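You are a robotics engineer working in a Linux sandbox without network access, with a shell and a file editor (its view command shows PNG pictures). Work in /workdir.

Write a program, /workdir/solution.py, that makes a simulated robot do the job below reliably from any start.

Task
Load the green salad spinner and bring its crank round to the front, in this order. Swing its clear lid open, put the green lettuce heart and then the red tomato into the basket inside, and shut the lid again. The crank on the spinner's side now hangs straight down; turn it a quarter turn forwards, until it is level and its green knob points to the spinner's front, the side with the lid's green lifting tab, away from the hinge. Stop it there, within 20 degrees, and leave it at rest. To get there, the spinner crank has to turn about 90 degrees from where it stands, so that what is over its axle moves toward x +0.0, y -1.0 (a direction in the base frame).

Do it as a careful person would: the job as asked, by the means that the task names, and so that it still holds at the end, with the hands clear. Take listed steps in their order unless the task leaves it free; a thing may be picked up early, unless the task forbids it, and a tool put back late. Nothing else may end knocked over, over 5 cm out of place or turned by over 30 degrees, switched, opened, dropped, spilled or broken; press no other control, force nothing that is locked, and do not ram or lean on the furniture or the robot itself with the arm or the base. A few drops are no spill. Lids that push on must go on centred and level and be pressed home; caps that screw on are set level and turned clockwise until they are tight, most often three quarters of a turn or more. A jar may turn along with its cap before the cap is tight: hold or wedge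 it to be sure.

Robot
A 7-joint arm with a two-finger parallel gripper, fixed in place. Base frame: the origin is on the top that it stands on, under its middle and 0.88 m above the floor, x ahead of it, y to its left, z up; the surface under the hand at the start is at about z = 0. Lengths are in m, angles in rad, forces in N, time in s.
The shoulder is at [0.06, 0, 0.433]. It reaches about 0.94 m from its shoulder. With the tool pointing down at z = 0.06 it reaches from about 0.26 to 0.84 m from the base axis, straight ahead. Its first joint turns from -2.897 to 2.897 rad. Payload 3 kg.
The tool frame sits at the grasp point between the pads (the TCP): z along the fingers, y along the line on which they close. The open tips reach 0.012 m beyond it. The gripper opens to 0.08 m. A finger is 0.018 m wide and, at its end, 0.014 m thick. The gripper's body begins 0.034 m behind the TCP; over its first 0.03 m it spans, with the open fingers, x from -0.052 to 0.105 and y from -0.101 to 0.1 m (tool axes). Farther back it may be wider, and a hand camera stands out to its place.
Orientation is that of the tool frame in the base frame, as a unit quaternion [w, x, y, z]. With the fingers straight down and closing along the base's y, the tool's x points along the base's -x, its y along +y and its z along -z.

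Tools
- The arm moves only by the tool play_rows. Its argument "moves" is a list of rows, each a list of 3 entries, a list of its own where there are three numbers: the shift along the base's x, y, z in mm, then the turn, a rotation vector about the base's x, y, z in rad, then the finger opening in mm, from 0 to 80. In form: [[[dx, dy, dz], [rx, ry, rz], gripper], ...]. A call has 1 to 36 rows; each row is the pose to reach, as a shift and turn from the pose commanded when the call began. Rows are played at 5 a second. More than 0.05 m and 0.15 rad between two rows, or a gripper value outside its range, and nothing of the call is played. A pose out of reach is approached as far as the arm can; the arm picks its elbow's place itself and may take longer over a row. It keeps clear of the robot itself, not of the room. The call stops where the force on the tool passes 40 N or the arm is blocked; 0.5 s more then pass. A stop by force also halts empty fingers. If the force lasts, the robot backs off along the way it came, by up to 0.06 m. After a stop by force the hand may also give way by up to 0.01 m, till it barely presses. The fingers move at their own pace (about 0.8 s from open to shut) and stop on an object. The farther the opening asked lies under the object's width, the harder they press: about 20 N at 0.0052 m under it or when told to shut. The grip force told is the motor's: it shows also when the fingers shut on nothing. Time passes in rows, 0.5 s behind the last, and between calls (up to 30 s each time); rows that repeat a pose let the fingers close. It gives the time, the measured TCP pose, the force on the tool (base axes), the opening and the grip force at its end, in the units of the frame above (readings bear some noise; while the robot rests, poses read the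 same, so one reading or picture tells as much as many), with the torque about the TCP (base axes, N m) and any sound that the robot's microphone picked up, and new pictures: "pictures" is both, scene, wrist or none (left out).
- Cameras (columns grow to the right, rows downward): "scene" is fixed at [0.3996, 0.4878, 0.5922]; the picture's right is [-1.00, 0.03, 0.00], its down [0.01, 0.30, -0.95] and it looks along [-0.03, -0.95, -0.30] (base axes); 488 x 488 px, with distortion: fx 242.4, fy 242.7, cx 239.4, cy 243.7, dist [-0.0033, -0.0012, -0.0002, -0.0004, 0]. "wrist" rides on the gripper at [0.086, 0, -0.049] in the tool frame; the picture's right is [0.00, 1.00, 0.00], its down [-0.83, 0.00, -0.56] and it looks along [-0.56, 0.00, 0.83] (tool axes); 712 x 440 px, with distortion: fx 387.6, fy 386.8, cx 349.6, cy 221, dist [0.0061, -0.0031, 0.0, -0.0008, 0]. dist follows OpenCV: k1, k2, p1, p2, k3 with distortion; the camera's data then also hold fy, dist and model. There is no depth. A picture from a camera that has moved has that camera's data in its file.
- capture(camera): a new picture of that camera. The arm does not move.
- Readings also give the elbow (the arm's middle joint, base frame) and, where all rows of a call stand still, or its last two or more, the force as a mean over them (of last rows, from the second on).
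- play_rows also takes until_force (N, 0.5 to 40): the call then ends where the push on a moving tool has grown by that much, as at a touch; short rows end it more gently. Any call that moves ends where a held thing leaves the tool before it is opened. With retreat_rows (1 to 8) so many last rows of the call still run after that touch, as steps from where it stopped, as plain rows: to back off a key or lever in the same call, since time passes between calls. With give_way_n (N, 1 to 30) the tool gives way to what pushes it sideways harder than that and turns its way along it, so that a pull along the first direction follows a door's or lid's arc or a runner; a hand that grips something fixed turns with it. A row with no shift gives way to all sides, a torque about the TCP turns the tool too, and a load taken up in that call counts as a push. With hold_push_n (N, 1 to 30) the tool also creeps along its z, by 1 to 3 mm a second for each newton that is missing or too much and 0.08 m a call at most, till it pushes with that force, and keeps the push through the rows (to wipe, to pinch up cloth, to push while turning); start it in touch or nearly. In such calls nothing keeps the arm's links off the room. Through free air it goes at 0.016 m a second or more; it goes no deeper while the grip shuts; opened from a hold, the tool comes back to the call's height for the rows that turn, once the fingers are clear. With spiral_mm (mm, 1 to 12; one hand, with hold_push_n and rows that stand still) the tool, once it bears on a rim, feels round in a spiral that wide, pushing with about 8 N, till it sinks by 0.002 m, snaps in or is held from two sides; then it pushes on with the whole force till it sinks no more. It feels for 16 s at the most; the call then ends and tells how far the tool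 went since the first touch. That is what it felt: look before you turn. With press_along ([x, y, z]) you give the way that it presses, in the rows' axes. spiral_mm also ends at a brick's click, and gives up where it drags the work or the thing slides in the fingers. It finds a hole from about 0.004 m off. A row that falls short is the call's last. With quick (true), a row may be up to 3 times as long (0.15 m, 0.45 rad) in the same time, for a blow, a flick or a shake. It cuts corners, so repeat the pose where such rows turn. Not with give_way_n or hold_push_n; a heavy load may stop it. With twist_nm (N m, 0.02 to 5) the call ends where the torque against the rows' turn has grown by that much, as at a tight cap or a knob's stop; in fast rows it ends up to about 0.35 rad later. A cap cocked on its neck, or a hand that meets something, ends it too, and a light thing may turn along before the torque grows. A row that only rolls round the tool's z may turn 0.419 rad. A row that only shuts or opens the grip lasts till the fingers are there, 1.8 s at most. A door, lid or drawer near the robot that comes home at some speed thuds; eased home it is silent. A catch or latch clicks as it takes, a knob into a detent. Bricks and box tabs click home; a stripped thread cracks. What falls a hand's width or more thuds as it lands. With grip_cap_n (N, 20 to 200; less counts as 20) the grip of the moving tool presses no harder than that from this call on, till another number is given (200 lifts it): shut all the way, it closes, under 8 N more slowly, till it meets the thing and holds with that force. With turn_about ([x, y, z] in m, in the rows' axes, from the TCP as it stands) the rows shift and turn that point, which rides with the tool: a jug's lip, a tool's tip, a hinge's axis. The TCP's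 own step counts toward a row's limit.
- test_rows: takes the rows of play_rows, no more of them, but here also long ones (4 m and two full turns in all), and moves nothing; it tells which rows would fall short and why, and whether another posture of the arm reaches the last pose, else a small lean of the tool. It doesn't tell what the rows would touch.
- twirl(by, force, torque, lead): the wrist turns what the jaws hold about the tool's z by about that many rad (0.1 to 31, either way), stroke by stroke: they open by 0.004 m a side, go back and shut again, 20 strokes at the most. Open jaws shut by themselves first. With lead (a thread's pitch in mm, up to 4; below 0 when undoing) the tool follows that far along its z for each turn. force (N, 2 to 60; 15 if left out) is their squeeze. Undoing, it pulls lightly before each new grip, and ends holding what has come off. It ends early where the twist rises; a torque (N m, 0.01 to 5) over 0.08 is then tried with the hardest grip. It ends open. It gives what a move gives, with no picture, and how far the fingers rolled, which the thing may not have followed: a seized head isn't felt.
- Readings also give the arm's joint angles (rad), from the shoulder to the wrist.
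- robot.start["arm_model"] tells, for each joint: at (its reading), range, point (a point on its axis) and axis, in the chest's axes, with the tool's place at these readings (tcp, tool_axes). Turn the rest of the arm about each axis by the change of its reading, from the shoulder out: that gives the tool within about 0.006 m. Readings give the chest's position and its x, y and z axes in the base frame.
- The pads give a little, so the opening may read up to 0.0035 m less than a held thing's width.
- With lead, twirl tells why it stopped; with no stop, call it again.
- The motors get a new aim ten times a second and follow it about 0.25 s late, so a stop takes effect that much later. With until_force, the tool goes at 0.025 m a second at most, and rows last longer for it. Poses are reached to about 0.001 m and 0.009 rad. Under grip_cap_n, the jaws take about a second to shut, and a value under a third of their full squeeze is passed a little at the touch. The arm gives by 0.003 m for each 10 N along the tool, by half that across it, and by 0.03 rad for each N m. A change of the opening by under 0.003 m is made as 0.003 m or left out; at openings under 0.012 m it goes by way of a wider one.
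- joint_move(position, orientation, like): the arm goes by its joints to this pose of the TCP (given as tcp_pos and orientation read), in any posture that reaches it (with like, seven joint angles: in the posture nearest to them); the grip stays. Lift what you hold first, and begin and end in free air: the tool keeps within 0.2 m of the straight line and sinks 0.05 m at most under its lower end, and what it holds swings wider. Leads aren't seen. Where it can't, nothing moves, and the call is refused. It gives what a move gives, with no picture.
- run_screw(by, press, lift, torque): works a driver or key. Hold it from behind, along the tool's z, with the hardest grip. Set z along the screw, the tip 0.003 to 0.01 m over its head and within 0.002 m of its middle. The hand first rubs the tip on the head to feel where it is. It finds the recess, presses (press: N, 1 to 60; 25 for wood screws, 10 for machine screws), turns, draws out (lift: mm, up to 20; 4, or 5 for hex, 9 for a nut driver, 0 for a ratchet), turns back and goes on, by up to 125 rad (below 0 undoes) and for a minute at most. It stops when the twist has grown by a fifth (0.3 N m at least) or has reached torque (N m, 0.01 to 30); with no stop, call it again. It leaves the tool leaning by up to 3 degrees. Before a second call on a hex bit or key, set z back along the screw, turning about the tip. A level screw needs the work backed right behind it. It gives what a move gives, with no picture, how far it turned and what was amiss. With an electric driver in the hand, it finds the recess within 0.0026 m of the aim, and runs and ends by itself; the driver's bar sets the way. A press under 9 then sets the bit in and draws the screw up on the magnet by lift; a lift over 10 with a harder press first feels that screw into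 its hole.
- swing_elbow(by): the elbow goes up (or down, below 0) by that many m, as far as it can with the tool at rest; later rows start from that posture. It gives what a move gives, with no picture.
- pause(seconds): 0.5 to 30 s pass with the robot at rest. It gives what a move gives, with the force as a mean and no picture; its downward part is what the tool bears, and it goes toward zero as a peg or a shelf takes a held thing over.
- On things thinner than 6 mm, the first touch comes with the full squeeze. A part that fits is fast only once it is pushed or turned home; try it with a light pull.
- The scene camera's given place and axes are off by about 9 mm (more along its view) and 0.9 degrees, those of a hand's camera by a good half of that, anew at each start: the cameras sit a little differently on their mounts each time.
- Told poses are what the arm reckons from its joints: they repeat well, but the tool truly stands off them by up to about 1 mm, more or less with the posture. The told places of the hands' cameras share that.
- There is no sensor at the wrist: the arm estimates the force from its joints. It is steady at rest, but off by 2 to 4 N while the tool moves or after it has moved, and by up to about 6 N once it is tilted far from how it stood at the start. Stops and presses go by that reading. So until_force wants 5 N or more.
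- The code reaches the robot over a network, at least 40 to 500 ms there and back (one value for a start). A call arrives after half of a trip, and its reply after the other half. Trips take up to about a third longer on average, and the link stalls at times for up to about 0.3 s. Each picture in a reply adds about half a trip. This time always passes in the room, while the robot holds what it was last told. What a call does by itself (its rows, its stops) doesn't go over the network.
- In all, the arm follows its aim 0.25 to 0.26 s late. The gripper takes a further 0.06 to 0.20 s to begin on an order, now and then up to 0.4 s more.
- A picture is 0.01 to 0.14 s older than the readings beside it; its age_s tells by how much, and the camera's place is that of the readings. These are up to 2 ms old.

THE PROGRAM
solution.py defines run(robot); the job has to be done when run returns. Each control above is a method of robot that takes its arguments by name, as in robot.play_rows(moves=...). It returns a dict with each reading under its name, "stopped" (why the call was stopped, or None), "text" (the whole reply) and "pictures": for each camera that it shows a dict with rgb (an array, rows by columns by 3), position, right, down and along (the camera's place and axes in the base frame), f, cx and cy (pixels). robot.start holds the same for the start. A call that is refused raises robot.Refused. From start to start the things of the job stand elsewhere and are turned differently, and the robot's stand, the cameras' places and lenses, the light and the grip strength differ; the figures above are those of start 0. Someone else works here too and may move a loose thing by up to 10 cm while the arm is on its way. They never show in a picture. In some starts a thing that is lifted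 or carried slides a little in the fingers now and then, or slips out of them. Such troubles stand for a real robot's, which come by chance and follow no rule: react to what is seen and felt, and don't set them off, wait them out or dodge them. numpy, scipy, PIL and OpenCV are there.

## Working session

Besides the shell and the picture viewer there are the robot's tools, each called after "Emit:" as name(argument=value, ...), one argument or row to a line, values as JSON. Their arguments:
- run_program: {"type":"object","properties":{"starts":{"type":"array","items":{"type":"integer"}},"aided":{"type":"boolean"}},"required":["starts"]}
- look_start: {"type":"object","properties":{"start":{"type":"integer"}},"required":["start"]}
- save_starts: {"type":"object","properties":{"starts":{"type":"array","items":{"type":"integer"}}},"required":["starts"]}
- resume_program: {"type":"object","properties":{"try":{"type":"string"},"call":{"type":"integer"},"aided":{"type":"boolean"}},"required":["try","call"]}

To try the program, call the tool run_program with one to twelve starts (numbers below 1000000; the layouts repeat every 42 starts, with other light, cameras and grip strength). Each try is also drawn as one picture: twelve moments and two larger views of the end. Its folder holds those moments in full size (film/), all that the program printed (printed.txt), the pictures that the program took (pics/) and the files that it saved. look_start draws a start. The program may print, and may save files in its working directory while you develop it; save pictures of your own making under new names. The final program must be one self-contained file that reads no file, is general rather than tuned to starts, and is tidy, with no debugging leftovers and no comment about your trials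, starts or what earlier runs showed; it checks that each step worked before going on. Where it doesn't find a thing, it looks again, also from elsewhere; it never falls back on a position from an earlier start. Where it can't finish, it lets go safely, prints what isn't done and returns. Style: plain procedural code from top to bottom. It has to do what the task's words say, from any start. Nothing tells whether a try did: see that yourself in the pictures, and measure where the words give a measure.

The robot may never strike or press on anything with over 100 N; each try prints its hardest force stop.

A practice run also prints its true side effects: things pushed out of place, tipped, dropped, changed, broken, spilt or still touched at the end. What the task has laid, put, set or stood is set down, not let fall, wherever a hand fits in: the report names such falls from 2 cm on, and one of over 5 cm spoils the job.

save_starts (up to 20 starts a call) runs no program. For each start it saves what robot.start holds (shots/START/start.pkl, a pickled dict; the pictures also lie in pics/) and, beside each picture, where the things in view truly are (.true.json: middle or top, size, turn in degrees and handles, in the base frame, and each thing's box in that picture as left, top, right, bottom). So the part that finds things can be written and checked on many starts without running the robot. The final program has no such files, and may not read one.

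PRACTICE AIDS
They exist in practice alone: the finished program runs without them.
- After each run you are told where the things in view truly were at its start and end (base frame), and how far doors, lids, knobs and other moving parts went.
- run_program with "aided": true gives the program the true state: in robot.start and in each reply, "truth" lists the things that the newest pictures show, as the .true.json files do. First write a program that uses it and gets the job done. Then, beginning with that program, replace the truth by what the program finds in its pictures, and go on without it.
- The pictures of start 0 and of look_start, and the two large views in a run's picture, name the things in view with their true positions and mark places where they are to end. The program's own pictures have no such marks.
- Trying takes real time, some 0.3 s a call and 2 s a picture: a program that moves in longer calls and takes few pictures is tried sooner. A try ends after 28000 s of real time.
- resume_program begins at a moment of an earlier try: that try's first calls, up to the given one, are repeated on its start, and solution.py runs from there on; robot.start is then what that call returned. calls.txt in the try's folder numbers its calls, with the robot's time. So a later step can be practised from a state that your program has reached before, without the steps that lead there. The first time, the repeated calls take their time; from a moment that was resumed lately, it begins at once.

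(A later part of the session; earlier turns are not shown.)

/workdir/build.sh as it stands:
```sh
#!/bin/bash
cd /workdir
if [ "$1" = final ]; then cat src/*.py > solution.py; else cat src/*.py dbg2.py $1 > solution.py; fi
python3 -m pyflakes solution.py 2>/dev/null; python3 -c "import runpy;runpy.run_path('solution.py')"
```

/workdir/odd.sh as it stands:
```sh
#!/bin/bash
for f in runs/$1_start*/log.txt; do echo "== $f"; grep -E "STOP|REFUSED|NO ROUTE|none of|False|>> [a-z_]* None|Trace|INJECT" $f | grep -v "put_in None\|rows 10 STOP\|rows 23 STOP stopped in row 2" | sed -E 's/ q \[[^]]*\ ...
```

Emit:
run_program(
  starts=[2032,2034,2040,2041,2047,2048,2050,2053,2054,2056,2057,2043],
)

```text
start 2032: the program ran to its end; ended at 357 s after 170 calls; force stops 0; side effects: none; picture: runs/033_start2032/film.png
truly, at the start (base frame, m): spinner lid middle [0.28, -0.477, 0.168], turned to -0.0 degrees (shut 0.0, open 100.0); lettuce heart middle [0.183, -0.18, 0.024], turned -175.0 degrees; spinner basket inside top [0.28, -0.48, 0.049], turned 90.0 degrees; tomato middle [0.438, 0.075, 0.024], turned -60.0 degrees; spinner crank middle [0.08, -0.48, 0.042], turned to 90.0 degrees (shut 0.0, open 360.0); cocoa can middle [0.23, -0.535, 0.74], turned -179.0 degrees; baking powder can middle [0.339, -0.529, 0.725], turned 177.0 degrees; pumpkin can middle [0.109, -0.534, 0.735], turned -176.0 degrees; pumpkin can middle [-0.007, -0.535, 0.735], turned -175.0 degrees; waffle mix box middle [0.48, -0.52, 0.78], turned 179.0 degrees; vanilla bottle middle [-0.113, -0.516, 0.735], turned 175.0 degrees; citrus press lever middle [0.56, -0.508, 0.367], turned to -74.9 degrees (shut -75.0, open 6.0)
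truly, at the end (base frame, m): spinner lid middle [0.275, -0.479, 0.168], turned to -0.0 degrees (shut 0.0, open 100.0); lettuce heart middle [0.225, -0.505, 0.065], turned -61.0 degrees; spinner basket inside top [0.275, -0.481, 0.049], turned 15.0 degrees; tomato middle [0.295, -0.431, 0.073], turned 16.0 degrees; spinner crank middle [0.076, -0.448, 0.073], turned to 177.0 degrees (shut 0.0, open 360.0); spinner basket middle [0.275, -0.481, 0.085], turned to 885.1 degrees (shut 0.0, open 360.0); salad spinner middle [0.249, -0.491, 0.085], turned 180.0 degrees; hand coffee mill middle [-0.12, -0.52, 0.095], turned 180.0 degrees; coffee mill drawer middle [-0.12, -0.491, 0.035], slid to 0.0 (shut 0.0, open 0.085); side plate middle [0.0, -0.23, 0.011], turned 180.0 degrees; orange half middle [0.265, -0.238, 0.024], turned 180.0 degrees; bean cup middle [-0.16, -0.25, 0.03], turned 180.0 degrees; chopping board middle [0.3, -0.218, 0.004], turned 180.0 degrees; orange half middle [0.345, -0.198, 0.024], turned 180.0 degrees
truly, parts that move: spinner lid turns from 0 (shut) to 100 (open) degrees: -0 at the start, -0 to 96.8 on the way, -0 at the end; spinner crank turns from 0 (shut) to 360 (open) degrees: 90 at the start, 89.7 to 177.3 on the way, 177 at the end; citrus press lever turns from -75 (shut) to 6 (open) degrees: -74.9 at the start, -74.9 to -74.9 on the way, -74.9 at the end; spinner basket turns from 0 (shut) to 360 (open) degrees: 450 at the start, 448.4 to 886.5 on the way, 885.1 at the end; coffee mill drawer slides from 0 (shut) to 85 (open) mm: 0 at the start, 0 to 0 on the way, 0 at the end; baking bench third drawer slides from 0 (shut) to 360 (open) mm: 0 at the start, 0 to 0 on the way, 0 at the end; baking bench second drawer slides from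 0 (shut) to 360 (open) mm: 0 at the start, 0 to 0 on the way, 0 at the end; coffee mill crank turns from 0 (shut) to 360 (open) degrees: 0.7 at the start, 0.7 to 0.7 on the way, 0.7 at the end
Done: lettuce heart and tomato in, lid shut, crank 87 degrees from hanging.
calls [170, 34] cpu 68

start 2034: the program ran to its end; ended at 361 s after 167 calls; force stops 0; side effects: none; picture: runs/033_start2034/film.png
truly, at the start (base frame, m): spinner lid middle [0.28, -0.477, 0.168], turned to -0.0 degrees (shut 0.0, open 100.0); lettuce heart middle [0.183, -0.18, 0.024], turned -175.0 degrees; spinner basket inside top [0.28, -0.48, 0.049], turned 90.0 degrees; tomato middle [0.39, 0.006, 0.024], turned 138.0 degrees; spinner crank middle [0.08, -0.48, 0.042], turned to 90.0 degrees (shut 0.0, open 360.0); pumpkin can middle [0.109, -0.534, 0.735], turned -176.0 degrees; cocoa can middle [0.23, -0.535, 0.74], turned -179.0 degrees; pumpkin can middle [-0.007, -0.535, 0.735], turned -175.0 degrees; baking powder can middle [0.339, -0.529, 0.725], turned 177.0 degrees; vanilla bottle middle [-0.113, -0.516, 0.735], turned 175.0 degrees; sprinkles jar middle [-0.197, -0.516, 0.73], turned -180.0 degrees; waffle mix box middle [0.48, -0.52, 0.78], turned 179.0 degrees
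truly, at the end (base frame, m): spinner lid middle [0.279, -0.476, 0.168], turned to -0.0 degrees (shut 0.0, open 100.0); lettuce heart middle [0.228, -0.496, 0.065], turned -58.0 degrees; tomato middle [0.307, -0.437, 0.073], turned 170.0 degrees; spinner crank middle [0.079, -0.447, 0.073], turned to 177.7 degrees (shut 0.0, open 360.0); spinner basket middle [0.279, -0.479, 0.085], turned to 888.7 degrees (shut 0.0, open 360.0); salad spinner middle [0.253, -0.489, 0.085], turned -180.0 degrees; hand coffee mill middle [-0.12, -0.52, 0.095], turned 180.0 degrees; coffee mill drawer middle [-0.12, -0.491, 0.035], slid to 0.0 (shut 0.0, open 0.085); side plate middle [0.0, -0.23, 0.011], turned 180.0 degrees; orange half middle [0.265, -0.238, 0.024], turned 180.0 degrees; bean cup middle [-0.16, -0.25, 0.03], turned 180.0 degrees; coffee mill crank middle [-0.219, -0.562, 0.104], turned to 0.7 degrees (shut 0.0, open 360.0); chopping board middle [0.3, -0.218, 0.004], turned 180.0 degrees; orange half middle [0.345, -0.198, 0.024], turned 180.0 degrees; orange half middle [0.425, -0.238, 0.024], turned 180.0 degrees
truly, parts that move: spinner lid turns from 0 (shut) to 100 (open) degrees: -0 at the start, -0 to 96.8 on the way, -0 at the end; spinner crank turns from 0 (shut) to 360 (open) degrees: 90 at the start, 89.6 to 177.7 on the way, 177.7 at the end; citrus press lever turns from -75 (shut) to 6 (open) degrees: -74.9 at the start, -74.9 to -74.9 on the way, -74.9 at the end; spinner basket turns from 0 (shut) to 360 (open) degrees: 450 at the start, 448.2 to 888.7 on the way, 888.7 at the end; baking bench third drawer slides from 0 (shut) to 360 (open) mm: 0 at the start, 0 to 0 on the way, 0 at the end; baking bench second drawer slides from 0 (shut)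 to 360 (open) mm: 0 at the start, 0 to 0 on the way, 0 at the end; coffee mill drawer slides from 0 (shut) to 85 (open) mm: 0 at the start, 0 to 0 on the way, 0 at the end; coffee mill crank turns from 0 (shut) to 360 (open) degrees: 0.7 at the start, 0.7 to 0.7 on the way, 0.7 at the end
Done: lettuce heart and tomato in, lid shut, crank 89 degrees from hanging.
calls [167, 34] cpu 71

start 2040: the program ran to its end; ended at 411 s after 174 calls; force stops 0; side effects: none; picture: runs/033_start2040/film.png
truly, at the start (base frame, m): spinner lid middle [0.28, -0.477, 0.168], turned to -0.0 degrees (shut 0.0, open 100.0); lettuce heart middle [0.183, -0.18, 0.024], turned -175.0 degrees; tomato middle [0.407, 0.061, 0.024], turned 13.0 degrees; spinner crank middle [0.08, -0.48, 0.042], turned to 90.0 degrees (shut 0.0, open 360.0); pumpkin can middle [0.109, -0.534, 0.735], turned -176.0 degrees; pumpkin can middle [-0.007, -0.535, 0.735], turned -175.0 degrees; cocoa can middle [0.23, -0.535, 0.74], turned -179.0 degrees; vanilla bottle middle [-0.113, -0.516, 0.735], turned 175.0 degrees; baking powder can middle [0.339, -0.529, 0.725], turned 177.0 degrees; sprinkles jar middle [-0.197, -0.516, 0.73], turned -180.0 degrees
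truly, at the end (base frame, m): spinner lid middle [0.284, -0.477, 0.168], turned to -0.0 degrees (shut 0.0, open 100.0); lettuce heart middle [0.231, -0.49, 0.065], turned -59.0 degrees; spinner basket inside top [0.284, -0.48, 0.049], turned 3.0 degrees; tomato middle [0.32, -0.452, 0.073], turned 45.0 degrees; spinner crank middle [0.084, -0.446, 0.074], turned to 179.3 degrees (shut 0.0, open 360.0); spinner basket middle [0.284, -0.48, 0.085], turned to 896.3 degrees (shut 0.0, open 360.0); salad spinner middle [0.258, -0.49, 0.085], turned 180.0 degrees; side plate middle [0.0, -0.23, 0.011], turned 180.0 degrees; hand coffee mill middle [-0.12, -0.52, 0.095], turned 180.0 degrees; coffee mill drawer middle [-0.12, -0.491, 0.035], slid to 0.0 (shut 0.0, open 0.085); orange half middle [0.265, -0.238, 0.024], turned 180.0 degrees; chopping board middle [0.3, -0.218, 0.004], turned 180.0 degrees; bean cup middle [-0.16, -0.25, 0.03], turned 180.0 degrees; coffee mill crank middle [-0.219, -0.562, 0.104], turned to 0.7 degrees (shut 0.0, open 360.0); orange half middle [0.345, -0.198, 0.024], turned 180.0 degrees; orange half middle [0.425, -0.238, 0.024], turned 180.0 degrees
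truly, parts that move: spinner lid turns from 0 (shut) to 100 (open) degrees: -0 at the start, -0 to 96.6 on the way, -0 at the end; spinner crank turns from 0 (shut) to 360 (open) degrees: 90 at the start, 89.7 to 179.3 on the way, 179.3 at the end; citrus press lever turns from -75 (shut) to 6 (open) degrees: -74.9 at the start, -74.9 to -74.9 on the way, -74.9 at the end; spinner basket turns from 0 (shut) to 360 (open) degrees: 450 at the start, 448.6 to 896.3 on the way, 896.3 at the end; coffee mill drawer slides from 0 (shut) to 85 (open) mm: 0 at the start, 0 to 0 on the way, 0 at the end; baking bench third drawer slides from 0 (shut) to 360 (open) mm: 0 at the start, 0 to 0 on the way, 0 at the end; baking bench second drawer slides from 0 (shut) to 360 (open) mm: 0 at the start, 0 to 0 on the way, 0 at the end; coffee mill crank turns from 0 (shut) to 360 (open) degrees: 0.7 at the start, 0.7 to 0.7 on the way, 0.7 at the end
Done: lettuce heart and tomato in, lid shut, crank 89 degrees from hanging.
calls [174, 34] cpu 81

start 2041: the program ran to its end; ended at 379 s after 178 calls; force stops 0; side effects: none; picture: runs/033_start2041/film.png
truly, at the start (base frame, m): spinner lid middle [0.28, -0.477, 0.168], turned to -0.0 degrees (shut 0.0, open 100.0); lettuce heart middle [0.183, -0.18, 0.024], turned -175.0 degrees; spinner basket inside top [0.28, -0.48, 0.049], turned 90.0 degrees; tomato middle [0.228, 0.061, 0.024], turned -121.0 degrees; spinner crank middle [0.08, -0.48, 0.042], turned to 90.0 degrees (shut 0.0, open 360.0); pumpkin can middle [-0.007, -0.535, 0.735], turned -175.0 degrees; pumpkin can middle [0.109, -0.534, 0.735], turned -176.0 degrees; cocoa can middle [0.23, -0.535, 0.74], turned -179.0 degrees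; baking powder can middle [0.339, -0.529, 0.725], turned 177.0 degrees
truly, at the end (base frame, m): spinner lid middle [0.276, -0.476, 0.168], turned to -0.0 degrees (shut 0.0, open 100.0); lettuce heart middle [0.226, -0.506, 0.065], turned -77.0 degrees; spinner basket inside top [0.276, -0.479, 0.049], turned 15.0 degrees; tomato middle [0.311, -0.452, 0.073], turned -153.0 degrees; spinner crank middle [0.077, -0.445, 0.073], turned to 176.9 degrees (shut 0.0, open 360.0); spinner basket middle [0.276, -0.479, 0.085], turned to 884.7 degrees (shut 0.0, open 360.0); salad spinner middle [0.25, -0.489, 0.085], turned 180.0 degrees; hand coffee mill middle [-0.12, -0.52, 0.095], turned 180.0 degrees; coffee mill drawer middle [-0.12, -0.491, 0.035], slid to 0.0 (shut 0.0, open 0.085); side plate middle [0.0, -0.23, 0.011], turned 180.0 degrees; orange half middle [0.265, -0.238, 0.024], turned 180.0 degrees; bean cup middle [-0.16, -0.25, 0.03], turned 180.0 degrees; coffee mill crank middle [-0.219, -0.562, 0.104], turned to 0.7 degrees (shut 0.0, open 360.0); chopping board middle [0.3, -0.218, 0.004], turned 180.0 degrees; orange half middle [0.345, -0.198, 0.024], turned 180.0 degrees
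truly, parts that move: spinner lid turns from 0 (shut) to 100 (open) degrees: -0 at the start, -0 to 96.8 on the way, -0 at the end; spinner crank turns from 0 (shut) to 360 (open) degrees: 90 at the start, 89.6 to 176.9 on the way, 176.9 at the end; citrus press lever turns from -75 (shut) to 6 (open) degrees: -74.9 at the start, -74.9 to -74.9 on the way, -74.9 at the end; spinner basket turns from 0 (shut) to 360 (open) degrees: 450 at the start, 447.8 to 884.7 on the way, 884.7 at the end; coffee mill drawer slides from 0 (shut) to 85 (open) mm: 0 at the start, 0 to 0 on the way, 0 at the end; kitchen scale tare button slides from 0 (shut) to 2 (open) mm: -0 at the start, -0 to -0 on the way, -0 at the end; coffee mill crank turns from 0 (shut) to 360 (open) degrees: 0.7 at the start, 0.7 to 0.7 on the way, 0.7 at the end; baking bench third drawer slides from 0 (shut) to 360 (open) mm: 0 at the start, 0 to 0 on the way, 0 at the end
Done: lettuce heart and tomato in, lid shut, crank 89 degrees from hanging.
calls [178, 35] cpu 72

start 2047: the program ran to its end; ended at 406 s after 167 calls; force stops 0; side effects: none; picture: runs/033_start2047/film.png
truly, at the start (base frame, m): spinner lid middle [0.33, -0.477, 0.168], turned to -0.0 degrees (shut 0.0, open 100.0); lettuce heart middle [0.233, -0.18, 0.024], turned -175.0 degrees; tomato middle [0.541, 0.062, 0.024], turned 96.0 degrees; spinner crank middle [0.13, -0.48, 0.042], turned to 90.0 degrees (shut 0.0, open 360.0); baking powder can middle [0.389, -0.529, 0.725], turned 177.0 degrees; waffle mix box middle [0.53, -0.52, 0.78], turned 179.0 degrees; citrus press lever middle [0.61, -0.508, 0.367], turned to -74.9 degrees (shut -75.0, open 6.0); cocoa can middle [0.28, -0.535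, 0.74], turned -179.0 degrees; corn starch box middle [0.683, -0.522, 0.75], turned 177.0 degrees
truly, at the end (base frame, m): spinner lid middle [0.326, -0.473, 0.168], turned to -0.0 degrees (shut 0.0, open 100.0); lettuce heart middle [0.275, -0.49, 0.065], turned -48.0 degrees; tomato middle [0.348, -0.434, 0.073], turned -103.0 degrees; spinner crank middle [0.127, -0.442, 0.073], turned to 177.5 degrees (shut 0.0, open 360.0); spinner basket middle [0.326, -0.475, 0.085], turned to 887.3 degrees (shut 0.0, open 360.0); salad spinner middle [0.3, -0.485, 0.085], turned 180.0 degrees; hand coffee mill middle [-0.07, -0.52, 0.095], turned 180.0 degrees; side plate middle [0.05, -0.23, 0.011], turned 180.0 degrees; coffee mill drawer middle [-0.07, -0.491, 0.035], slid to 0.0 (shut 0.0, open 0.085); orange half middle [0.315, -0.238, 0.024], turned 180.0 degrees; coffee mill crank middle [-0.169, -0.562, 0.104], turned to 0.7 degrees (shut 0.0, open 360.0); chopping board middle [0.35, -0.218, 0.004], turned 180.0 degrees; orange half middle [0.395, -0.198, 0.024], turned 180.0 degrees
truly, parts that move: spinner lid turns from 0 (shut) to 100 (open) degrees: -0 at the start, -0 to 96.6 on the way, -0 at the end; spinner crank turns from 0 (shut) to 360 (open) degrees: 90 at the start, 89.8 to 177.5 on the way, 177.5 at the end; citrus press lever turns from -75 (shut) to 6 (open) degrees: -74.9 at the start, -74.9 to -74.9 on the way, -74.9 at the end; spinner basket turns from 0 (shut) to 360 (open) degrees: 450 at the start, 449.1 to 887.3 on the way, 887.3 at the end; baking bench third drawer slides from 0 (shut) to 360 (open) mm: 0 at the start, 0 to 0 on the way, 0 at the end; baking bench second drawer slides from 0 (shut) to 360 (open) mm: 0 at the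 start, 0 to 0 on the way, 0 at the end; coffee mill drawer slides from 0 (shut) to 85 (open) mm: 0 at the start, 0 to 0 on the way, 0 at the end; coffee mill crank turns from 0 (shut) to 360 (open) degrees: 0.7 at the start, 0.7 to 0.7 on the way, 0.7 at the end
Done: lettuce heart and tomato in, lid shut, crank 89 degrees from hanging.
calls [167, 34] cpu 66

start 2048: the program ran to its end; ended at 381 s after 176 calls; force stops 0; side effects: none; picture: runs/033_start2048/film.png
truly, at the start (base frame, m): spinner lid middle [0.28, -0.477, 0.168], turned to -0.0 degrees (shut 0.0, open 100.0); lettuce heart middle [0.183, -0.18, 0.024], turned -175.0 degrees; spinner basket inside top [0.28, -0.48, 0.049], turned 90.0 degrees; tomato middle [0.436, 0.031, 0.024], turned -142.0 degrees; spinner crank middle [0.08, -0.48, 0.042], turned to 90.0 degrees (shut 0.0, open 360.0); pumpkin can middle [0.109, -0.534, 0.735], turned -176.0 degrees; vanilla bottle middle [-0.113, -0.516, 0.735], turned 175.0 degrees; cocoa can middle [0.23, -0.535, 0.74], turned -179.0 degrees; sprinkles jar middle [-0.197, -0.516, 0.73], turned -180.0 degrees; baking powder can middle [0.339, -0.529, 0.725], turned 177.0 degrees
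truly, at the end (base frame, m): spinner lid middle [0.276, -0.478, 0.168], turned to -0.0 degrees (shut 0.0, open 100.0); lettuce heart middle [0.226, -0.493, 0.065], turned -54.0 degrees; spinner basket inside top [0.276, -0.481, 0.049], turned 9.0 degrees; tomato middle [0.298, -0.435, 0.073], turned -178.0 degrees; spinner crank middle [0.077, -0.445, 0.073], turned to 178.0 degrees (shut 0.0, open 360.0); spinner basket middle [0.276, -0.481, 0.085], turned to 889.8 degrees (shut 0.0, open 360.0); salad spinner middle [0.25, -0.49, 0.085], turned 179.0 degrees; hand coffee mill middle [-0.12, -0.52, 0.095], turned 180.0 degrees; coffee mill drawer middle [-0.12, -0.491, 0.035], slid to 0.0 (shut 0.0, open 0.085); side plate middle [0.0, -0.23, 0.011], turned 180.0 degrees; orange half middle [0.265, -0.238, 0.024], turned 180.0 degrees; bean cup middle [-0.16, -0.25, 0.03], turned 180.0 degrees; chopping board middle [0.3, -0.218, 0.004], turned 180.0 degrees; orange half middle [0.345, -0.198, 0.024], turned 180.0 degrees
truly, parts that move: spinner lid turns from 0 (shut) to 100 (open) degrees: -0 at the start, -0 to 96.6 on the way, -0 at the end; spinner crank turns from 0 (shut) to 360 (open) degrees: 90 at the start, 89.9 to 178 on the way, 178 at the end; citrus press lever turns from -75 (shut) to 6 (open) degrees: -74.9 at the start, -74.9 to -74.9 on the way, -74.9 at the end; spinner basket turns from 0 (shut) to 360 (open) degrees: 450 at the start, 449.7 to 889.8 on the way, 889.8 at the end; coffee mill drawer slides from 0 (shut) to 85 (open) mm: 0 at the start, 0 to 0 on the way, 0 at the end; baking bench third drawer slides from 0 (shut) to 360 (open) mm: 0 at the start, 0 to 0 on the way, 0 at the end; waffle iron lid turns from 0 (shut) to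 98 (open) degrees: -0 at the start, -0 to -0 on the way, -0 at the end; waffle iron dial turns from 0 (shut) to 60 (open) degrees: 0 at the start, 0 to 0 on the way, 0 at the end
Done: lettuce heart and tomato in, lid shut, crank 89 degrees from hanging.
calls [176, 35] cpu 72

start 2050: the program ran to its end; ended at 385 s after 172 calls; force stops 0; side effects: none; picture: runs/033_start2050/film.png
truly, at the start (base frame, m): spinner lid middle [0.33, -0.477, 0.168], turned to -0.0 degrees (shut 0.0, open 100.0); lettuce heart middle [0.233, -0.18, 0.024], turned -175.0 degrees; spinner basket inside top [0.33, -0.48, 0.049], turned 90.0 degrees; tomato middle [0.588, -0.101, 0.024], turned 95.0 degrees; spinner crank middle [0.13, -0.48, 0.042], turned to 90.0 degrees (shut 0.0, open 360.0); cocoa can middle [0.28, -0.535, 0.74], turned -179.0 degrees; pumpkin can middle [0.159, -0.534, 0.735], turned -176.0 degrees; baking powder can middle [0.389, -0.529, 0.725], turned 177.0 degrees; pumpkin can middle [0.043, -0.535, 0.735], turned -175.0 degrees; vanilla bottle middle [-0.063, -0.516, 0.735], turned 175.0 degrees; waffle mix box middle [0.53, -0.52, 0.78], turned 179.0 degrees; sprinkles jar middle [-0.147, -0.516, 0.73], turned -180.0 degrees
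truly, at the end (base frame, m): spinner lid middle [0.33, -0.476, 0.168], turned to -0.0 degrees (shut 0.0, open 100.0); lettuce heart middle [0.281, -0.499, 0.065], turned -47.0 degrees; tomato middle [0.378, -0.449, 0.073], turned -57.0 degrees; spinner crank middle [0.131, -0.444, 0.073], turned to 177.0 degrees (shut 0.0, open 360.0); spinner basket middle [0.33, -0.479, 0.085], turned to 885.2 degrees (shut 0.0, open 360.0); salad spinner middle [0.304, -0.489, 0.085], turned 179.0 degrees; side plate middle [0.05, -0.23, 0.011], turned 180.0 degrees; hand coffee mill middle [-0.07, -0.52, 0.095], turned 180.0 degrees; coffee mill drawer middle [-0.07, -0.491, 0.035], slid to 0.0 (shut 0.0, open 0.085); orange half middle [0.315, -0.238, 0.024], turned 180.0 degrees; coffee mill crank middle [-0.169, -0.562, 0.104], turned to 0.7 degrees (shut 0.0, open 360.0); chopping board middle [0.35, -0.218, 0.004], turned 180.0 degrees; orange half middle [0.395, -0.198, 0.024], turned 180.0 degrees; orange half middle [0.475, -0.238, 0.024], turned 180.0 degrees
truly, parts that move: spinner lid turns from 0 (shut) to 100 (open) degrees: -0 at the start, -0 to 96.9 on the way, -0 at the end; spinner crank turns from 0 (shut) to 360 (open) degrees: 90 at the start, 89.5 to 177 on the way, 177 at the end; spinner basket turns from 0 (shut) to 360 (open) degrees: 450 at the start, 447.5 to 885.2 on the way, 885.2 at the end; citrus press lever turns from -75 (shut) to 6 (open) degrees: -74.9 at the start, -74.9 to -74.9 on the way, -74.9 at the end; baking bench third drawer slides from 0 (shut) to 360 (open) mm: 0 at the start, 0 to 0 on the way, 0 at the end; baking bench second drawer slides from 0 (shut) to 360 (open) mm: 0 at the start, 0 to 0 on the way, 0 at the end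; coffee mill drawer slides from 0 (shut) to 85 (open) mm: 0 at the start, 0 to 0 on the way, 0 at the end; waffle iron dial turns from 0 (shut) to 60 (open) degrees: 0 at the start, 0 to 0 on the way, 0 at the end
Done: lettuce heart and tomato in, lid shut, crank 89 degrees from hanging.
calls [172, 34] cpu 69

start 2053: the program ran to its end; ended at 390 s after 170 calls; force stops 0; side effects: none; picture: runs/033_start2053/film.png
truly, at the start (base frame, m): spinner lid middle [0.33, -0.477, 0.168], turned to -0.0 degrees (shut 0.0, open 100.0); lettuce heart middle [0.233, -0.18, 0.024], turned -175.0 degrees; tomato middle [0.5, 0.005, 0.024], turned -142.0 degrees; spinner crank middle [0.13, -0.48, 0.042], turned to 90.0 degrees (shut 0.0, open 360.0); pumpkin can middle [0.043, -0.535, 0.735], turned -175.0 degrees; vanilla bottle middle [-0.063, -0.516, 0.735], turned 175.0 degrees; pumpkin can middle [0.159, -0.534, 0.735], turned -176.0 degrees; sprinkles jar middle [-0.147, -0.516, 0.73], turned -180.0 degrees; cocoa can middle [0.28, -0.535, 0.74], turned -179.0 degrees; nutmeg jar middle [-0.232, -0.517, 0.73], turned -177.0 degrees; baking powder can middle [0.389, -0.529, 0.725], turned 177.0 degrees; cloves jar middle [-0.317, -0.518, 0.73], turned 175.0 degrees
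truly, at the end (base frame, m): spinner lid middle [0.331, -0.477, 0.168], turned to -0.0 degrees (shut 0.0, open 100.0); lettuce heart middle [0.277, -0.501, 0.065], turned -63.0 degrees; tomato middle [0.356, -0.44, 0.073], turned 22.0 degrees; spinner crank middle [0.132, -0.444, 0.073], turned to 177.4 degrees (shut 0.0, open 360.0); spinner basket middle [0.331, -0.48, 0.085], turned to 887.2 degrees (shut 0.0, open 360.0); salad spinner middle [0.305, -0.489, 0.085], turned 179.0 degrees; side plate middle [0.05, -0.23, 0.011], turned 180.0 degrees; hand coffee mill middle [-0.07, -0.52, 0.095], turned 180.0 degrees; coffee mill drawer middle [-0.07, -0.491, 0.035], slid to 0.0 (shut 0.0, open 0.085); orange half middle [0.315, -0.238, 0.024], turned 180.0 degrees; chopping board middle [0.35, -0.218, 0.004], turned 180.0 degrees; orange half middle [0.395, -0.198, 0.024], turned 180.0 degrees; orange half middle [0.475, -0.238, 0.024], turned 180.0 degrees
truly, parts that move: spinner lid turns from 0 (shut) to 100 (open) degrees: -0 at the start, -0 to 97.2 on the way, -0 at the end; spinner crank turns from 0 (shut) to 360 (open) degrees: 90 at the start, 89.5 to 177.5 on the way, 177.4 at the end; citrus press lever turns from -75 (shut) to 6 (open) degrees: -74.9 at the start, -74.9 to -74.9 on the way, -74.9 at the end; spinner basket turns from 0 (shut) to 360 (open) degrees: 450 at the start, 447.6 to 887.7 on the way, 887.2 at the end; baking bench third drawer slides from 0 (shut) to 360 (open) mm: 0 at the start, 0 to 0 on the way, 0 at the end; baking bench second drawer slides from 0 (shut) to 360 (open) mm: 0 at the start, 0 to 0 on the way, 0 at the end; coffee mill drawer slides from 0 (shut) to 85 (open) mm: 0 at the start, 0 to 0 on the way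, 0 at the end; coffee mill crank turns from 0 (shut) to 360 (open) degrees: 0.7 at the start, 0.7 to 0.7 on the way, 0.7 at the end
Done: lettuce heart and tomato in, lid shut, crank 90 degrees from hanging.
calls [170, 34] cpu 70

start 2054: the program ran to its end; ended at 405 s after 167 calls; force stops 0; side effects: none; picture: runs/033_start2054/film.png
truly, at the start (base frame, m): spinner lid middle [0.33, -0.477, 0.168], turned to -0.0 degrees (shut 0.0, open 100.0); lettuce heart middle [0.233, -0.18, 0.024], turned -175.0 degrees; spinner basket inside top [0.33, -0.48, 0.049], turned 90.0 degrees; tomato middle [0.345, 0.09, 0.024], turned -121.0 degrees; spinner crank middle [0.13, -0.48, 0.042], turned to 90.0 degrees (shut 0.0, open 360.0)
truly, at the end (base frame, m): spinner lid middle [0.332, -0.477, 0.168], turned to -0.0 degrees (shut 0.0, open 100.0); lettuce heart middle [0.279, -0.501, 0.065], turned -58.0 degrees; spinner basket inside top [0.332, -0.479, 0.049], turned 11.0 degrees; tomato middle [0.36, -0.442, 0.073], turned -169.0 degrees; spinner crank middle [0.133, -0.443, 0.073], turned to 177.5 degrees (shut 0.0, open 360.0); spinner basket middle [0.332, -0.479, 0.085], turned to 887.5 degrees (shut 0.0, open 360.0); salad spinner middle [0.305, -0.489, 0.085], turned 179.0 degrees; side plate middle [0.05, -0.23, 0.011], turned 180.0 degrees; hand coffee mill middle [-0.07, -0.52, 0.095], turned 180.0 degrees; coffee mill drawer middle [-0.07, -0.491, 0.035], slid to 0.0 (shut 0.0, open 0.085); orange half middle [0.315, -0.238, 0.024], turned 180.0 degrees; bean cup middle [-0.11, -0.25, 0.03], turned 180.0 degrees; chopping board middle [0.35, -0.218, 0.004], turned 180.0 degrees; orange half middle [0.395, -0.198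, 0.024], turned 180.0 degrees; orange half middle [0.475, -0.238, 0.024], turned 180.0 degrees
truly, parts that move: spinner lid turns from 0 (shut) to 100 (open) degrees: -0 at the start, -0 to 97.3 on the way, -0 at the end; spinner crank turns from 0 (shut) to 360 (open) degrees: 90 at the start, 89.6 to 177.6 on the way, 177.5 at the end; citrus press lever turns from -75 (shut) to 6 (open) degrees: -74.9 at the start, -74.9 to -74.9 on the way, -74.9 at the end; spinner basket turns from 0 (shut) to 360 (open) degrees: 450 at the start, 448 to 887.9 on the way, 887.5 at the end; baking bench third drawer slides from 0 (shut) to 360 (open) mm: 0 at the start, 0 to 0 on the way, 0 at the end; baking bench second drawer slides from 0 (shut) to 360 (open) mm: 0 at the start, 0 to 0 on the way, 0 at the end; coffee mill drawer slides from 0 (shut) to 85 (open) mm: 0 at the start, 0 to 0 on the way, 0 at the end; coffee mill crank turns from 0 (shut) to 360 (open) degrees: 0.7 at the start, 0.7 to 0.7 on the way, 0.7 at the end
Done: lettuce heart and tomato in, lid shut, crank 89 degrees from hanging.
calls [167, 34] cpu 75

start 2056: the program ran to its end; ended at 396 s after 173 calls; force stops 0; side effects: none; picture: runs/033_start2056/film.png
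truly, at the start (base frame, m): spinner lid middle [0.28, -0.477, 0.168], turned to -0.0 degrees (shut 0.0, open 100.0); lettuce heart middle [0.183, -0.18, 0.024], turned -175.0 degrees; spinner basket inside top [0.28, -0.48, 0.049], turned 90.0 degrees; tomato middle [0.229, -0.039, 0.024], turned 21.0 degrees; spinner crank middle [0.081, -0.48, 0.042], turned to 90.0 degrees (shut 0.0, open 360.0); vanilla bottle middle [-0.113, -0.516, 0.735], turned 175.0 degrees; pumpkin can middle [-0.005, -0.536, 0.735], turned -175.0 degrees; sprinkles jar middle [-0.197, -0.516, 0.73], turned -180.0 degrees; pumpkin can middle [0.11, -0.533, 0.735], turned -176.0 degrees; cocoa can middle [0.23, -0.535, 0.74], turned -179.0 degrees; pumpkin middle [-0.064, -0.545, 1.033], turned -177.0 degrees; baking powder can middle [0.339, -0.529, 0.725], turned 177.0 degrees
truly, at the end (base frame, m): spinner lid middle [0.277, -0.478, 0.168], turned to -0.0 degrees (shut 0.0, open 100.0); lettuce heart middle [0.23, -0.496, 0.065], turned -67.0 degrees; tomato middle [0.283, -0.44, 0.077], turned 80.0 degrees; spinner crank middle [0.078, -0.445, 0.073], turned to 177.4 degrees (shut 0.0, open 360.0); spinner basket middle [0.277, -0.481, 0.085], turned to 887.1 degrees (shut 0.0, open 360.0); salad spinner middle [0.251, -0.49, 0.085], turned 179.0 degrees; hand coffee mill middle [-0.12, -0.52, 0.095], turned -180.0 degrees; coffee mill drawer middle [-0.12, -0.491, 0.035], slid to 0.0 (shut 0.0, open 0.085); side plate middle [0.0, -0.23, 0.011], turned 180.0 degrees; orange half middle [0.265, -0.238, 0.024], turned -180.0 degrees; coffee mill crank middle [-0.219, -0.562, 0.104], turned to 0.7 degrees (shut 0.0, open 360.0); chopping board middle [0.3, -0.218, 0.004],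 turned -180.0 degrees; orange half middle [0.345, -0.198, 0.024], turned -180.0 degrees
truly, parts that move: spinner lid turns from 0 (shut) to 100 (open) degrees: -0 at the start, -0 to 96.6 on the way, -0 at the end; spinner crank turns from 0 (shut) to 360 (open) degrees: 90 at the start, 90 to 178 on the way, 177.4 at the end; citrus press lever turns from -75 (shut) to 6 (open) degrees: -74.9 at the start, -74.9 to -74.9 on the way, -74.9 at the end; spinner basket turns from 0 (shut) to 360 (open) degrees: 450 at the start, 449.9 to 889.9 on the way, 887.1 at the end; coffee mill drawer slides from 0 (shut) to 85 (open) mm: 0 at the start, 0 to 0 on the way, 0 at the end; baking bench third drawer slides from 0 (shut) to 360 (open) mm: 0 at the start, 0 to 0 on the way, 0 at the end; baking bench second drawer slides from 0 (shut) to 360 (open) mm: 0 at the start, 0 to 0 on the way, 0 at the end; coffee mill crank turns from 0 (shut) to 360 (open) degrees: 0.7 at the start, 0.7 to 0.7 on the way, 0.7 at the end
Done: lettuce heart and tomato in, lid shut, crank 89 degrees from hanging.
calls [173, 34] cpu 74

start 2057: the program ran to its end; ended at 387 s after 164 calls; force stops 0; side effects: none; picture: runs/033_start2057/film.png
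truly, at the start (base frame, m): spinner lid middle [0.33, -0.477, 0.168], turned to -0.0 degrees (shut 0.0, open 100.0); lettuce heart middle [0.233, -0.18, 0.024], turned -175.0 degrees; spinner basket inside top [0.33, -0.48, 0.049], turned 90.0 degrees; tomato middle [0.395, 0.028, 0.024], turned -4.0 degrees; spinner crank middle [0.13, -0.48, 0.042], turned to 90.0 degrees (shut 0.0, open 360.0); cocoa can middle [0.28, -0.535, 0.74], turned -179.0 degrees; pumpkin can middle [0.159, -0.534, 0.735], turned -176.0 degrees; baking powder can middle [0.389, -0.529, 0.725], turned 177.0 degrees; pumpkin can middle [0.043, -0.535, 0.735], turned -175.0 degrees; vanilla bottle middle [-0.063, -0.516, 0.735], turned 175.0 degrees; waffle mix box middle [0.53, -0.52, 0.78], turned 179.0 degrees; sprinkles jar middle [-0.147, -0.516, 0.73], turned -180.0 degrees
truly, at the end (base frame, m): spinner lid middle [0.329, -0.478, 0.168], turned to -0.0 degrees (shut 0.0, open 100.0); lettuce heart middle [0.273, -0.49, 0.065], turned -69.0 degrees; spinner basket inside top [0.329, -0.48, 0.049], turned 4.0 degrees; tomato middle [0.366, -0.445, 0.073], turned 16.0 degrees; spinner crank middle [0.13, -0.446, 0.074], turned to 179.2 degrees (shut 0.0, open 360.0); spinner basket middle [0.329, -0.48, 0.085], turned to 895.9 degrees (shut 0.0, open 360.0); salad spinner middle [0.303, -0.49, 0.085], turned 180.0 degrees; hand coffee mill middle [-0.07, -0.52, 0.095], turned 180.0 degrees; side plate middle [0.05, -0.23, 0.011], turned 180.0 degrees; coffee mill drawer middle [-0.07, -0.491, 0.035], slid to 0.0 (shut 0.0, open 0.085); orange half middle [0.315, -0.238, 0.024], turned 180.0 degrees; coffee mill crank middle [-0.169, -0.562, 0.104], turned to 0.7 degrees (shut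 0.0, open 360.0); chopping board middle [0.35, -0.218, 0.004], turned 180.0 degrees; orange half middle [0.395, -0.198, 0.024], turned 180.0 degrees; orange half middle [0.475, -0.238, 0.024], turned 180.0 degrees
truly, parts that move: spinner lid turns from 0 (shut) to 100 (open) degrees: -0 at the start, -0 to 96.8 on the way, -0 at the end; spinner crank turns from 0 (shut) to 360 (open) degrees: 90 at the start, 89.4 to 179.2 on the way, 179.2 at the end; citrus press lever turns from -75 (shut) to 6 (open) degrees: -74.9 at the start, -74.9 to -74.9 on the way, -74.9 at the end; spinner basket turns from 0 (shut) to 360 (open) degrees: 450 at the start, 447.1 to 895.9 on the way, 895.9 at the end; baking bench third drawer slides from 0 (shut) to 360 (open) mm: 0 at the start, 0 to 0 on the way, 0 at the end; baking bench second drawer slides from 0 (shut) to 360 (open) mm: 0 at the start, 0 to 0 on the way, 0 at the end; coffee mill drawer slides from 0 (shut) to 85 (open) mm: 0 at the start, 0 to 0 on the way, 0 at the end; coffee mill crank turns from 0 (shut) to 360 (open) degrees: 0.7 at the start, 0.7 to 0.7 on the way, 0.7 at the end
Done: lettuce heart and tomato in, lid shut, crank 91 degrees from hanging.
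calls [164, 34] cpu 69

start 2043: the program ran to its end; ended at 389 s after 178 calls; force stops 0; side effects: none; picture: runs/033_start2043/film.png
truly, at the start (base frame, m): spinner lid middle [0.536, -0.139, 0.168], turned to -0.0 degrees (shut 0.0, open 100.0); lettuce heart middle [0.256, 0.003, 0.024], turned -130.0 degrees; tomato middle [0.184, 0.166, 0.024], turned -40.0 degrees; spinner crank middle [0.396, -0.282, 0.042], turned to 90.0 degrees (shut 0.0, open 360.0); pumpkin can middle [0.373, -0.383, 0.735], turned -130.0 degrees; pumpkin can middle [0.455, -0.3, 0.735], turned -131.0 degrees; sprinkles jar middle [0.226, -0.504, 0.73], turned -135.0 degrees; cocoa can middle [0.541, -0.215, 0.74], turned -134.0 degrees; nutmeg jar middle [0.167, -0.565, 0.73], turned -132.0 degrees; baking powder can middle [0.614, -0.134, 0.725], turned -138.0 degrees; cloves jar middle [0.107, -0.625, 0.73], turned -140.0 degrees
truly, at the end (base frame, m): spinner lid middle [0.537, -0.144, 0.168], turned to -0.0 degrees (shut 0.0, open 100.0); lettuce heart middle [0.531, -0.203, 0.065], turned -2.0 degrees; tomato middle [0.555, -0.099, 0.073], turned -24.0 degrees; spinner crank middle [0.374, -0.264, 0.074], turned to 178.8 degrees (shut 0.0, open 360.0); spinner basket middle [0.538, -0.146, 0.085], turned to 894.2 degrees (shut 0.0, open 360.0); salad spinner middle [0.527, -0.171, 0.085], turned -135.0 degrees; side plate middle [0.163, -0.163, 0.011], turned -135.0 degrees; hand coffee mill middle [0.283, -0.452, 0.095], turned -135.0 degrees; coffee mill drawer middle [0.262, -0.432, 0.035], slid to 0.0 (shut 0.0, open 0.085); orange half middle [0.356, 0.019, 0.024], turned -135.0 degrees; chopping board middle [0.366, 0.058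, 0.004], turned -135.0 degrees; coffee mill crank middle [0.243, -0.552, 0.104], turned to 0.7 degrees (shut 0.0, open 360.0); orange half middle [0.384, 0.104, 0.024], turned -135.0 degrees; orange half middle [0.469, 0.132, 0.024], turned -135.0 degrees
truly, parts that move: spinner lid turns from 0 (shut) to 100 (open) degrees: -0 at the start, -0 to 97.3 on the way, -0 at the end; spinner crank turns from 0 (shut) to 360 (open) degrees: 90 at the start, 89.9 to 178.8 on the way, 178.8 at the end; citrus press lever turns from -75 (shut) to 6 (open) degrees: -74.9 at the start, -74.9 to -74.9 on the way, -74.9 at the end; spinner basket turns from 0 (shut) to 360 (open) degrees: 450 at the start, 449.3 to 894.2 on the way, 894.2 at the end; waffle iron dial turns from 0 (shut) to 60 (open) degrees: 0 at the start, 0 to 0 on the way, 0 at the end; waffle iron lid turns from 0 (shut) to 98 (open) degrees: -0 at the start, -0 to -0 on the way, -0 at the end; stand mixer speed dial turns from 0 (shut) to 120 (open) degrees: 0 at the start, 0 to 0 on the way, 0 at the end; coffee mill drawer slides from 0 (shut) to 85 (open) mm: 0 at the start, 0 to 0 on the way, 0 at the end
Done: lettuce heart and tomato in, lid shut, crank 91 degrees from hanging.
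calls [178, 35] cpu 87
```

```bash
cd /workdir; ./odd.sh 033 | cut -c1-200; tail -3 solution.py
```

```text
== runs/033_start2032/log.txt
666 0.0;44 15.4;44 14.9;437 13.9;767 0.0;533 11.3;533 10.7;533 10.9;
== runs/033_start2034/log.txt
669 0.0;451 11.2;445 9.7;445 9.2;771 0.0;554 12.7;55 11.4;55 11.6;
== runs/033_start2040/log.txt
668 0.0;45 10.5;45 10.6;45 11.1;767 0.0;543 9.3;543 9.1;541 8.8;
== runs/033_start2041/log.txt
>> look_for None lettuce heart est None hd 0
668 0.0;444 12.8;444 12.1;444 12.2;768 0.1;536 7.3;536 7.6;536 7.5;
== runs/033_start2043/log.txt
>> look_for None tomato est None hd 0
67 0.1;435 9.3;435 9.3;435 9.8;768 0.1;544 14.9;544 14.9;544 15.1;
== runs/033_start2047/log.txt
67 0.0;442 13.1;442 13.4;442 13.2;77 0.0;55 16.4;548 16.0;548 16.9;
== runs/033_start2048/log.txt
>> look_for None tomato est None hd 0
669 0.1;445 13.2;445 12.9;445 13.4;77 0.1;536 11.7;536 11.9;536 11.3;
== runs/033_start2050/log.txt
67 0.1;439 13.2;441 13.7;439 13.0;77 0.0;549 13.4;549 13.6;549 13.1;
== runs/033_start2053/log.txt
67 0.0;448 11.5;448 11.6;448 11.1;767 0.1;548 10.4;548 11.0;548 10.2;
== runs/033_start2054/log.txt
668 0.0;444 15.3;444 15.4;444 15.6;768 0.0;544 11.6;544 12.4;544 11.9;
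== runs/033_start2056/log.txt
669 0.0;448 11.6;448 11.2;448 11.3;767 0.1;543 10.9;543 10.5;543 11.0;
== runs/033_start2057/log.txt
67 0.0;437 11.9;435 11.4;435 11.5;795 0.1;542 11.3;542 11.3;542 11.3;
    except Exception:
        _log(_tb.format_exc()); raise
    _b.print('calls', _N, 'cpu %.0f' % _time.process_time())
```

View /workdir/runs/033_start2056/film.png

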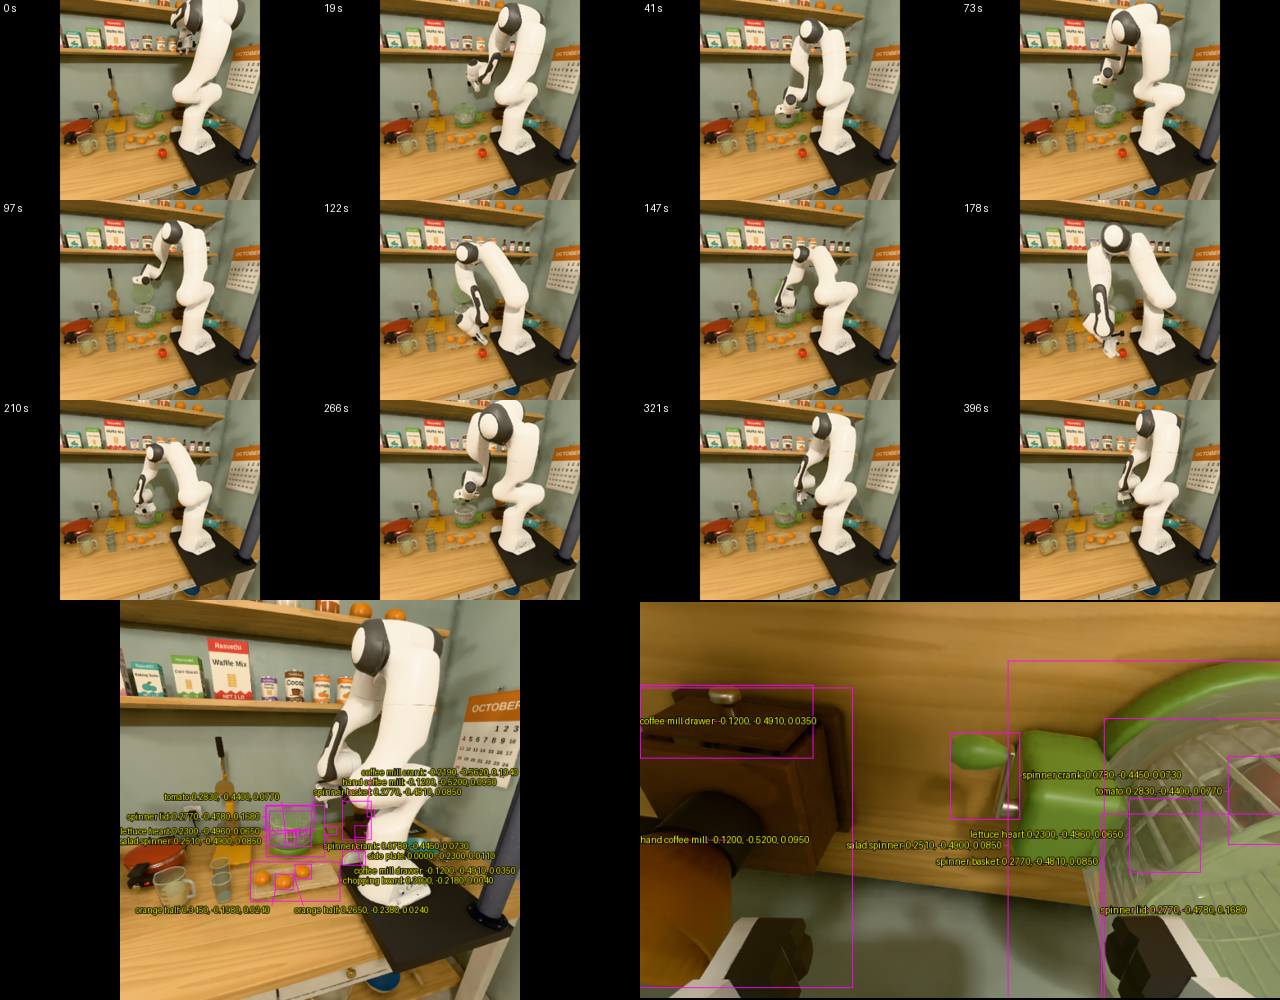

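```bash
cd /workdir; for f in runs/033_start*/log.txt; do echo "$f $(grep '>> find_item' $f | sed -E 's/>> find_item //; s/ hd.*//' | tr '\n' ';')"; done; for s in 2041 2043 2048; do echo == $s; grep -B5 -A6 "look_for None" runs/033_start$s/log.txt | sed -E 's/ q \[[^]]*\]//; s/\{.*//; s/ true None.*//' | grep -v "plan_route\|best_option" | cut -c1-140; done
```

```text
runs/033_start2032/log.txt True lettuce heart est [0.181, -0.179, 0.024];True tomato est [0.436, 0.077, 0.025];
runs/033_start2034/log.txt True lettuce heart est [0.183, -0.18, 0.024];True tomato est [0.392, 0.006, 0.025];
runs/033_start2040/log.txt True lettuce heart est [0.183, -0.179, 0.024];True tomato est [0.407, 0.061, 0.025];
runs/033_start2041/log.txt True lettuce heart est [0.181, -0.181, 0.024];True tomato est [0.228, 0.063, 0.025];
runs/033_start2043/log.txt True lettuce heart est [0.256, 0.001, 0.024];True tomato est [0.184, 0.165, 0.025];
runs/033_start2047/log.txt True lettuce heart est [0.232, -0.179, 0.024];True tomato est [0.541, 0.063, 0.025];
runs/033_start2048/log.txt True lettuce heart est [0.181, -0.18, 0.024];True tomato est [0.435, 0.032, 0.025];
runs/033_start2050/log.txt True lettuce heart est [0.233, -0.181, 0.024];True tomato est [0.59, -0.104, 0.025];
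runs/033_start2053/log.txt True lettuce heart est [0.233, -0.178, 0.024];True tomato est [0.501, 0.008, 0.025];
runs/033_start2054/log.txt True lettuce heart est [0.233, -0.179, 0.024];True tomato est [0.346, 0.093, 0.025];
runs/033_start2056/log.txt True lettuce heart est [0.182, -0.18, 0.024];True tomato est [0.228, -0.039, 0.025];
runs/033_start2057/log.txt True lettuce heart est [0.232, -0.182, 0.024];True tomato est [0.394, 0.026, 0.025];
== 2041
#50 joint t 97.1 p [0.007, -0.5166, 0.3481] F [1.2, -0.5, 1.0] gap 0.08 0.1 dlike 0.24  
#51 joint t 98.9 p [-0.1421, -0.5043, 0.3025] F [0.0, -1.3, 0.1] gap 0.08 0.1 dlike 0.06  
#52 joint t 100.6 p [-0.2812, -0.4879, 0.2698] F [-0.5, -0.3, 0.3] gap 0.08 0.0 dlike 0.06  
#53 joint t 102.4 p [-0.46, -0.4421, 0.2663] F [0.1, 0.9, 0.7] gap 0.08 0.1 dlike 0.06  
#54 capture wrist shot 12
>> look_for None lettuce heart est None hd 0
#55 joint t 106.2 p [-0.239, -0.4584, 0.2557] F [-0.1, 1.0, 0.8] gap 0.08 0.1 dlike 0.04  
#56 joint t 107.6 p [-0.0566, -0.3764, 0.2492] F [-0.5, -0.2, 0.2] gap 0.08 0.1 dlike 0.06  
#57 joint t 109.3 p [0.109, -0.3189, 0.2622] F [0.7, -0.4, 0.9] gap 0.08 0.0 dlike 0.12  
#58 joint t 111.1 p [0.1953, -0.2124, 0.2664] F [-0.1, -2.0, 0.5] gap 0.08 0.0 dlike 0.03  
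== 2043
#77 joint t 153.7 p [0.5543, 0.2955, 0.3547] F [0.7, -2.6, -1.3] gap 0.0799 0.0 dlike 0.02  
#78 joint t 155.6 p [0.6893, 0.3099, 0.3309] F [-1.8, -0.5, -1.3] gap 0.0799 0.0 dlike 0.00  
#79 joint t 157.4 p [0.8004, 0.3002, 0.2767] F [0.4, -0.5, -2.0] gap 0.0799 0.0 dlike 0.04  
#80 capture wrist shot 18
>> look_for None tomato est None hd 0
#81 joint t 160.0 p [0.5164, 0.3276, 0.2839] F [-0.9, 1.9, -1.0] gap 0.0799 0.1 dlike 0.04  
#82 joint t 162.3 p [0.2062, 0.2002, 0.2762] F [0.4, 2.1, -1.6] gap 0.0799 0.0 dlike 0.00  
#83 capture wrist shot 19
>> look_for ([0.184, 0.165, 0.025],-1.397,dict) tomato est None hd 0
== 2048
#77 joint t 154.0 p [0.4108, -0.3725, 0.3249] F [1.1, -1.6, -1.5] gap 0.08 0.0 dlike 0.10  
#78 joint t 155.5 p [0.5815, -0.2194, 0.3476] F [-0.7, -2.6, 0.8] gap 0.08 0.1 dlike 0.19  
#79 joint t 157.4 p [0.7049, -0.271, 0.327] F [-1.4, -1.5, 0.1] gap 0.08 0.1 dlike 0.01  
#80 joint t 160.1 p [0.7952, -0.3266, 0.2754] F [1.3, -1.7, -1.2] gap 0.08 0.1 dlike 0.03  
#81 capture wrist shot 18
>> look_for None tomato est None hd 0
#82 joint t 162.8 p [0.6847, -0.0279, 0.2822] F [0.1, -2.9, 0.0] gap 0.08 0.0 dlike 0.02  
#83 joint t 164.6 p [0.439, 0.1047, 0.2755] F [3.2, -1.6, -2.5] gap 0.08 0.0 dlike 0.09  
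#84 capture wrist shot 19
>> look_for ([0.435, 0.032, 0.025],0.159,dict) tomato est None hd 0
```

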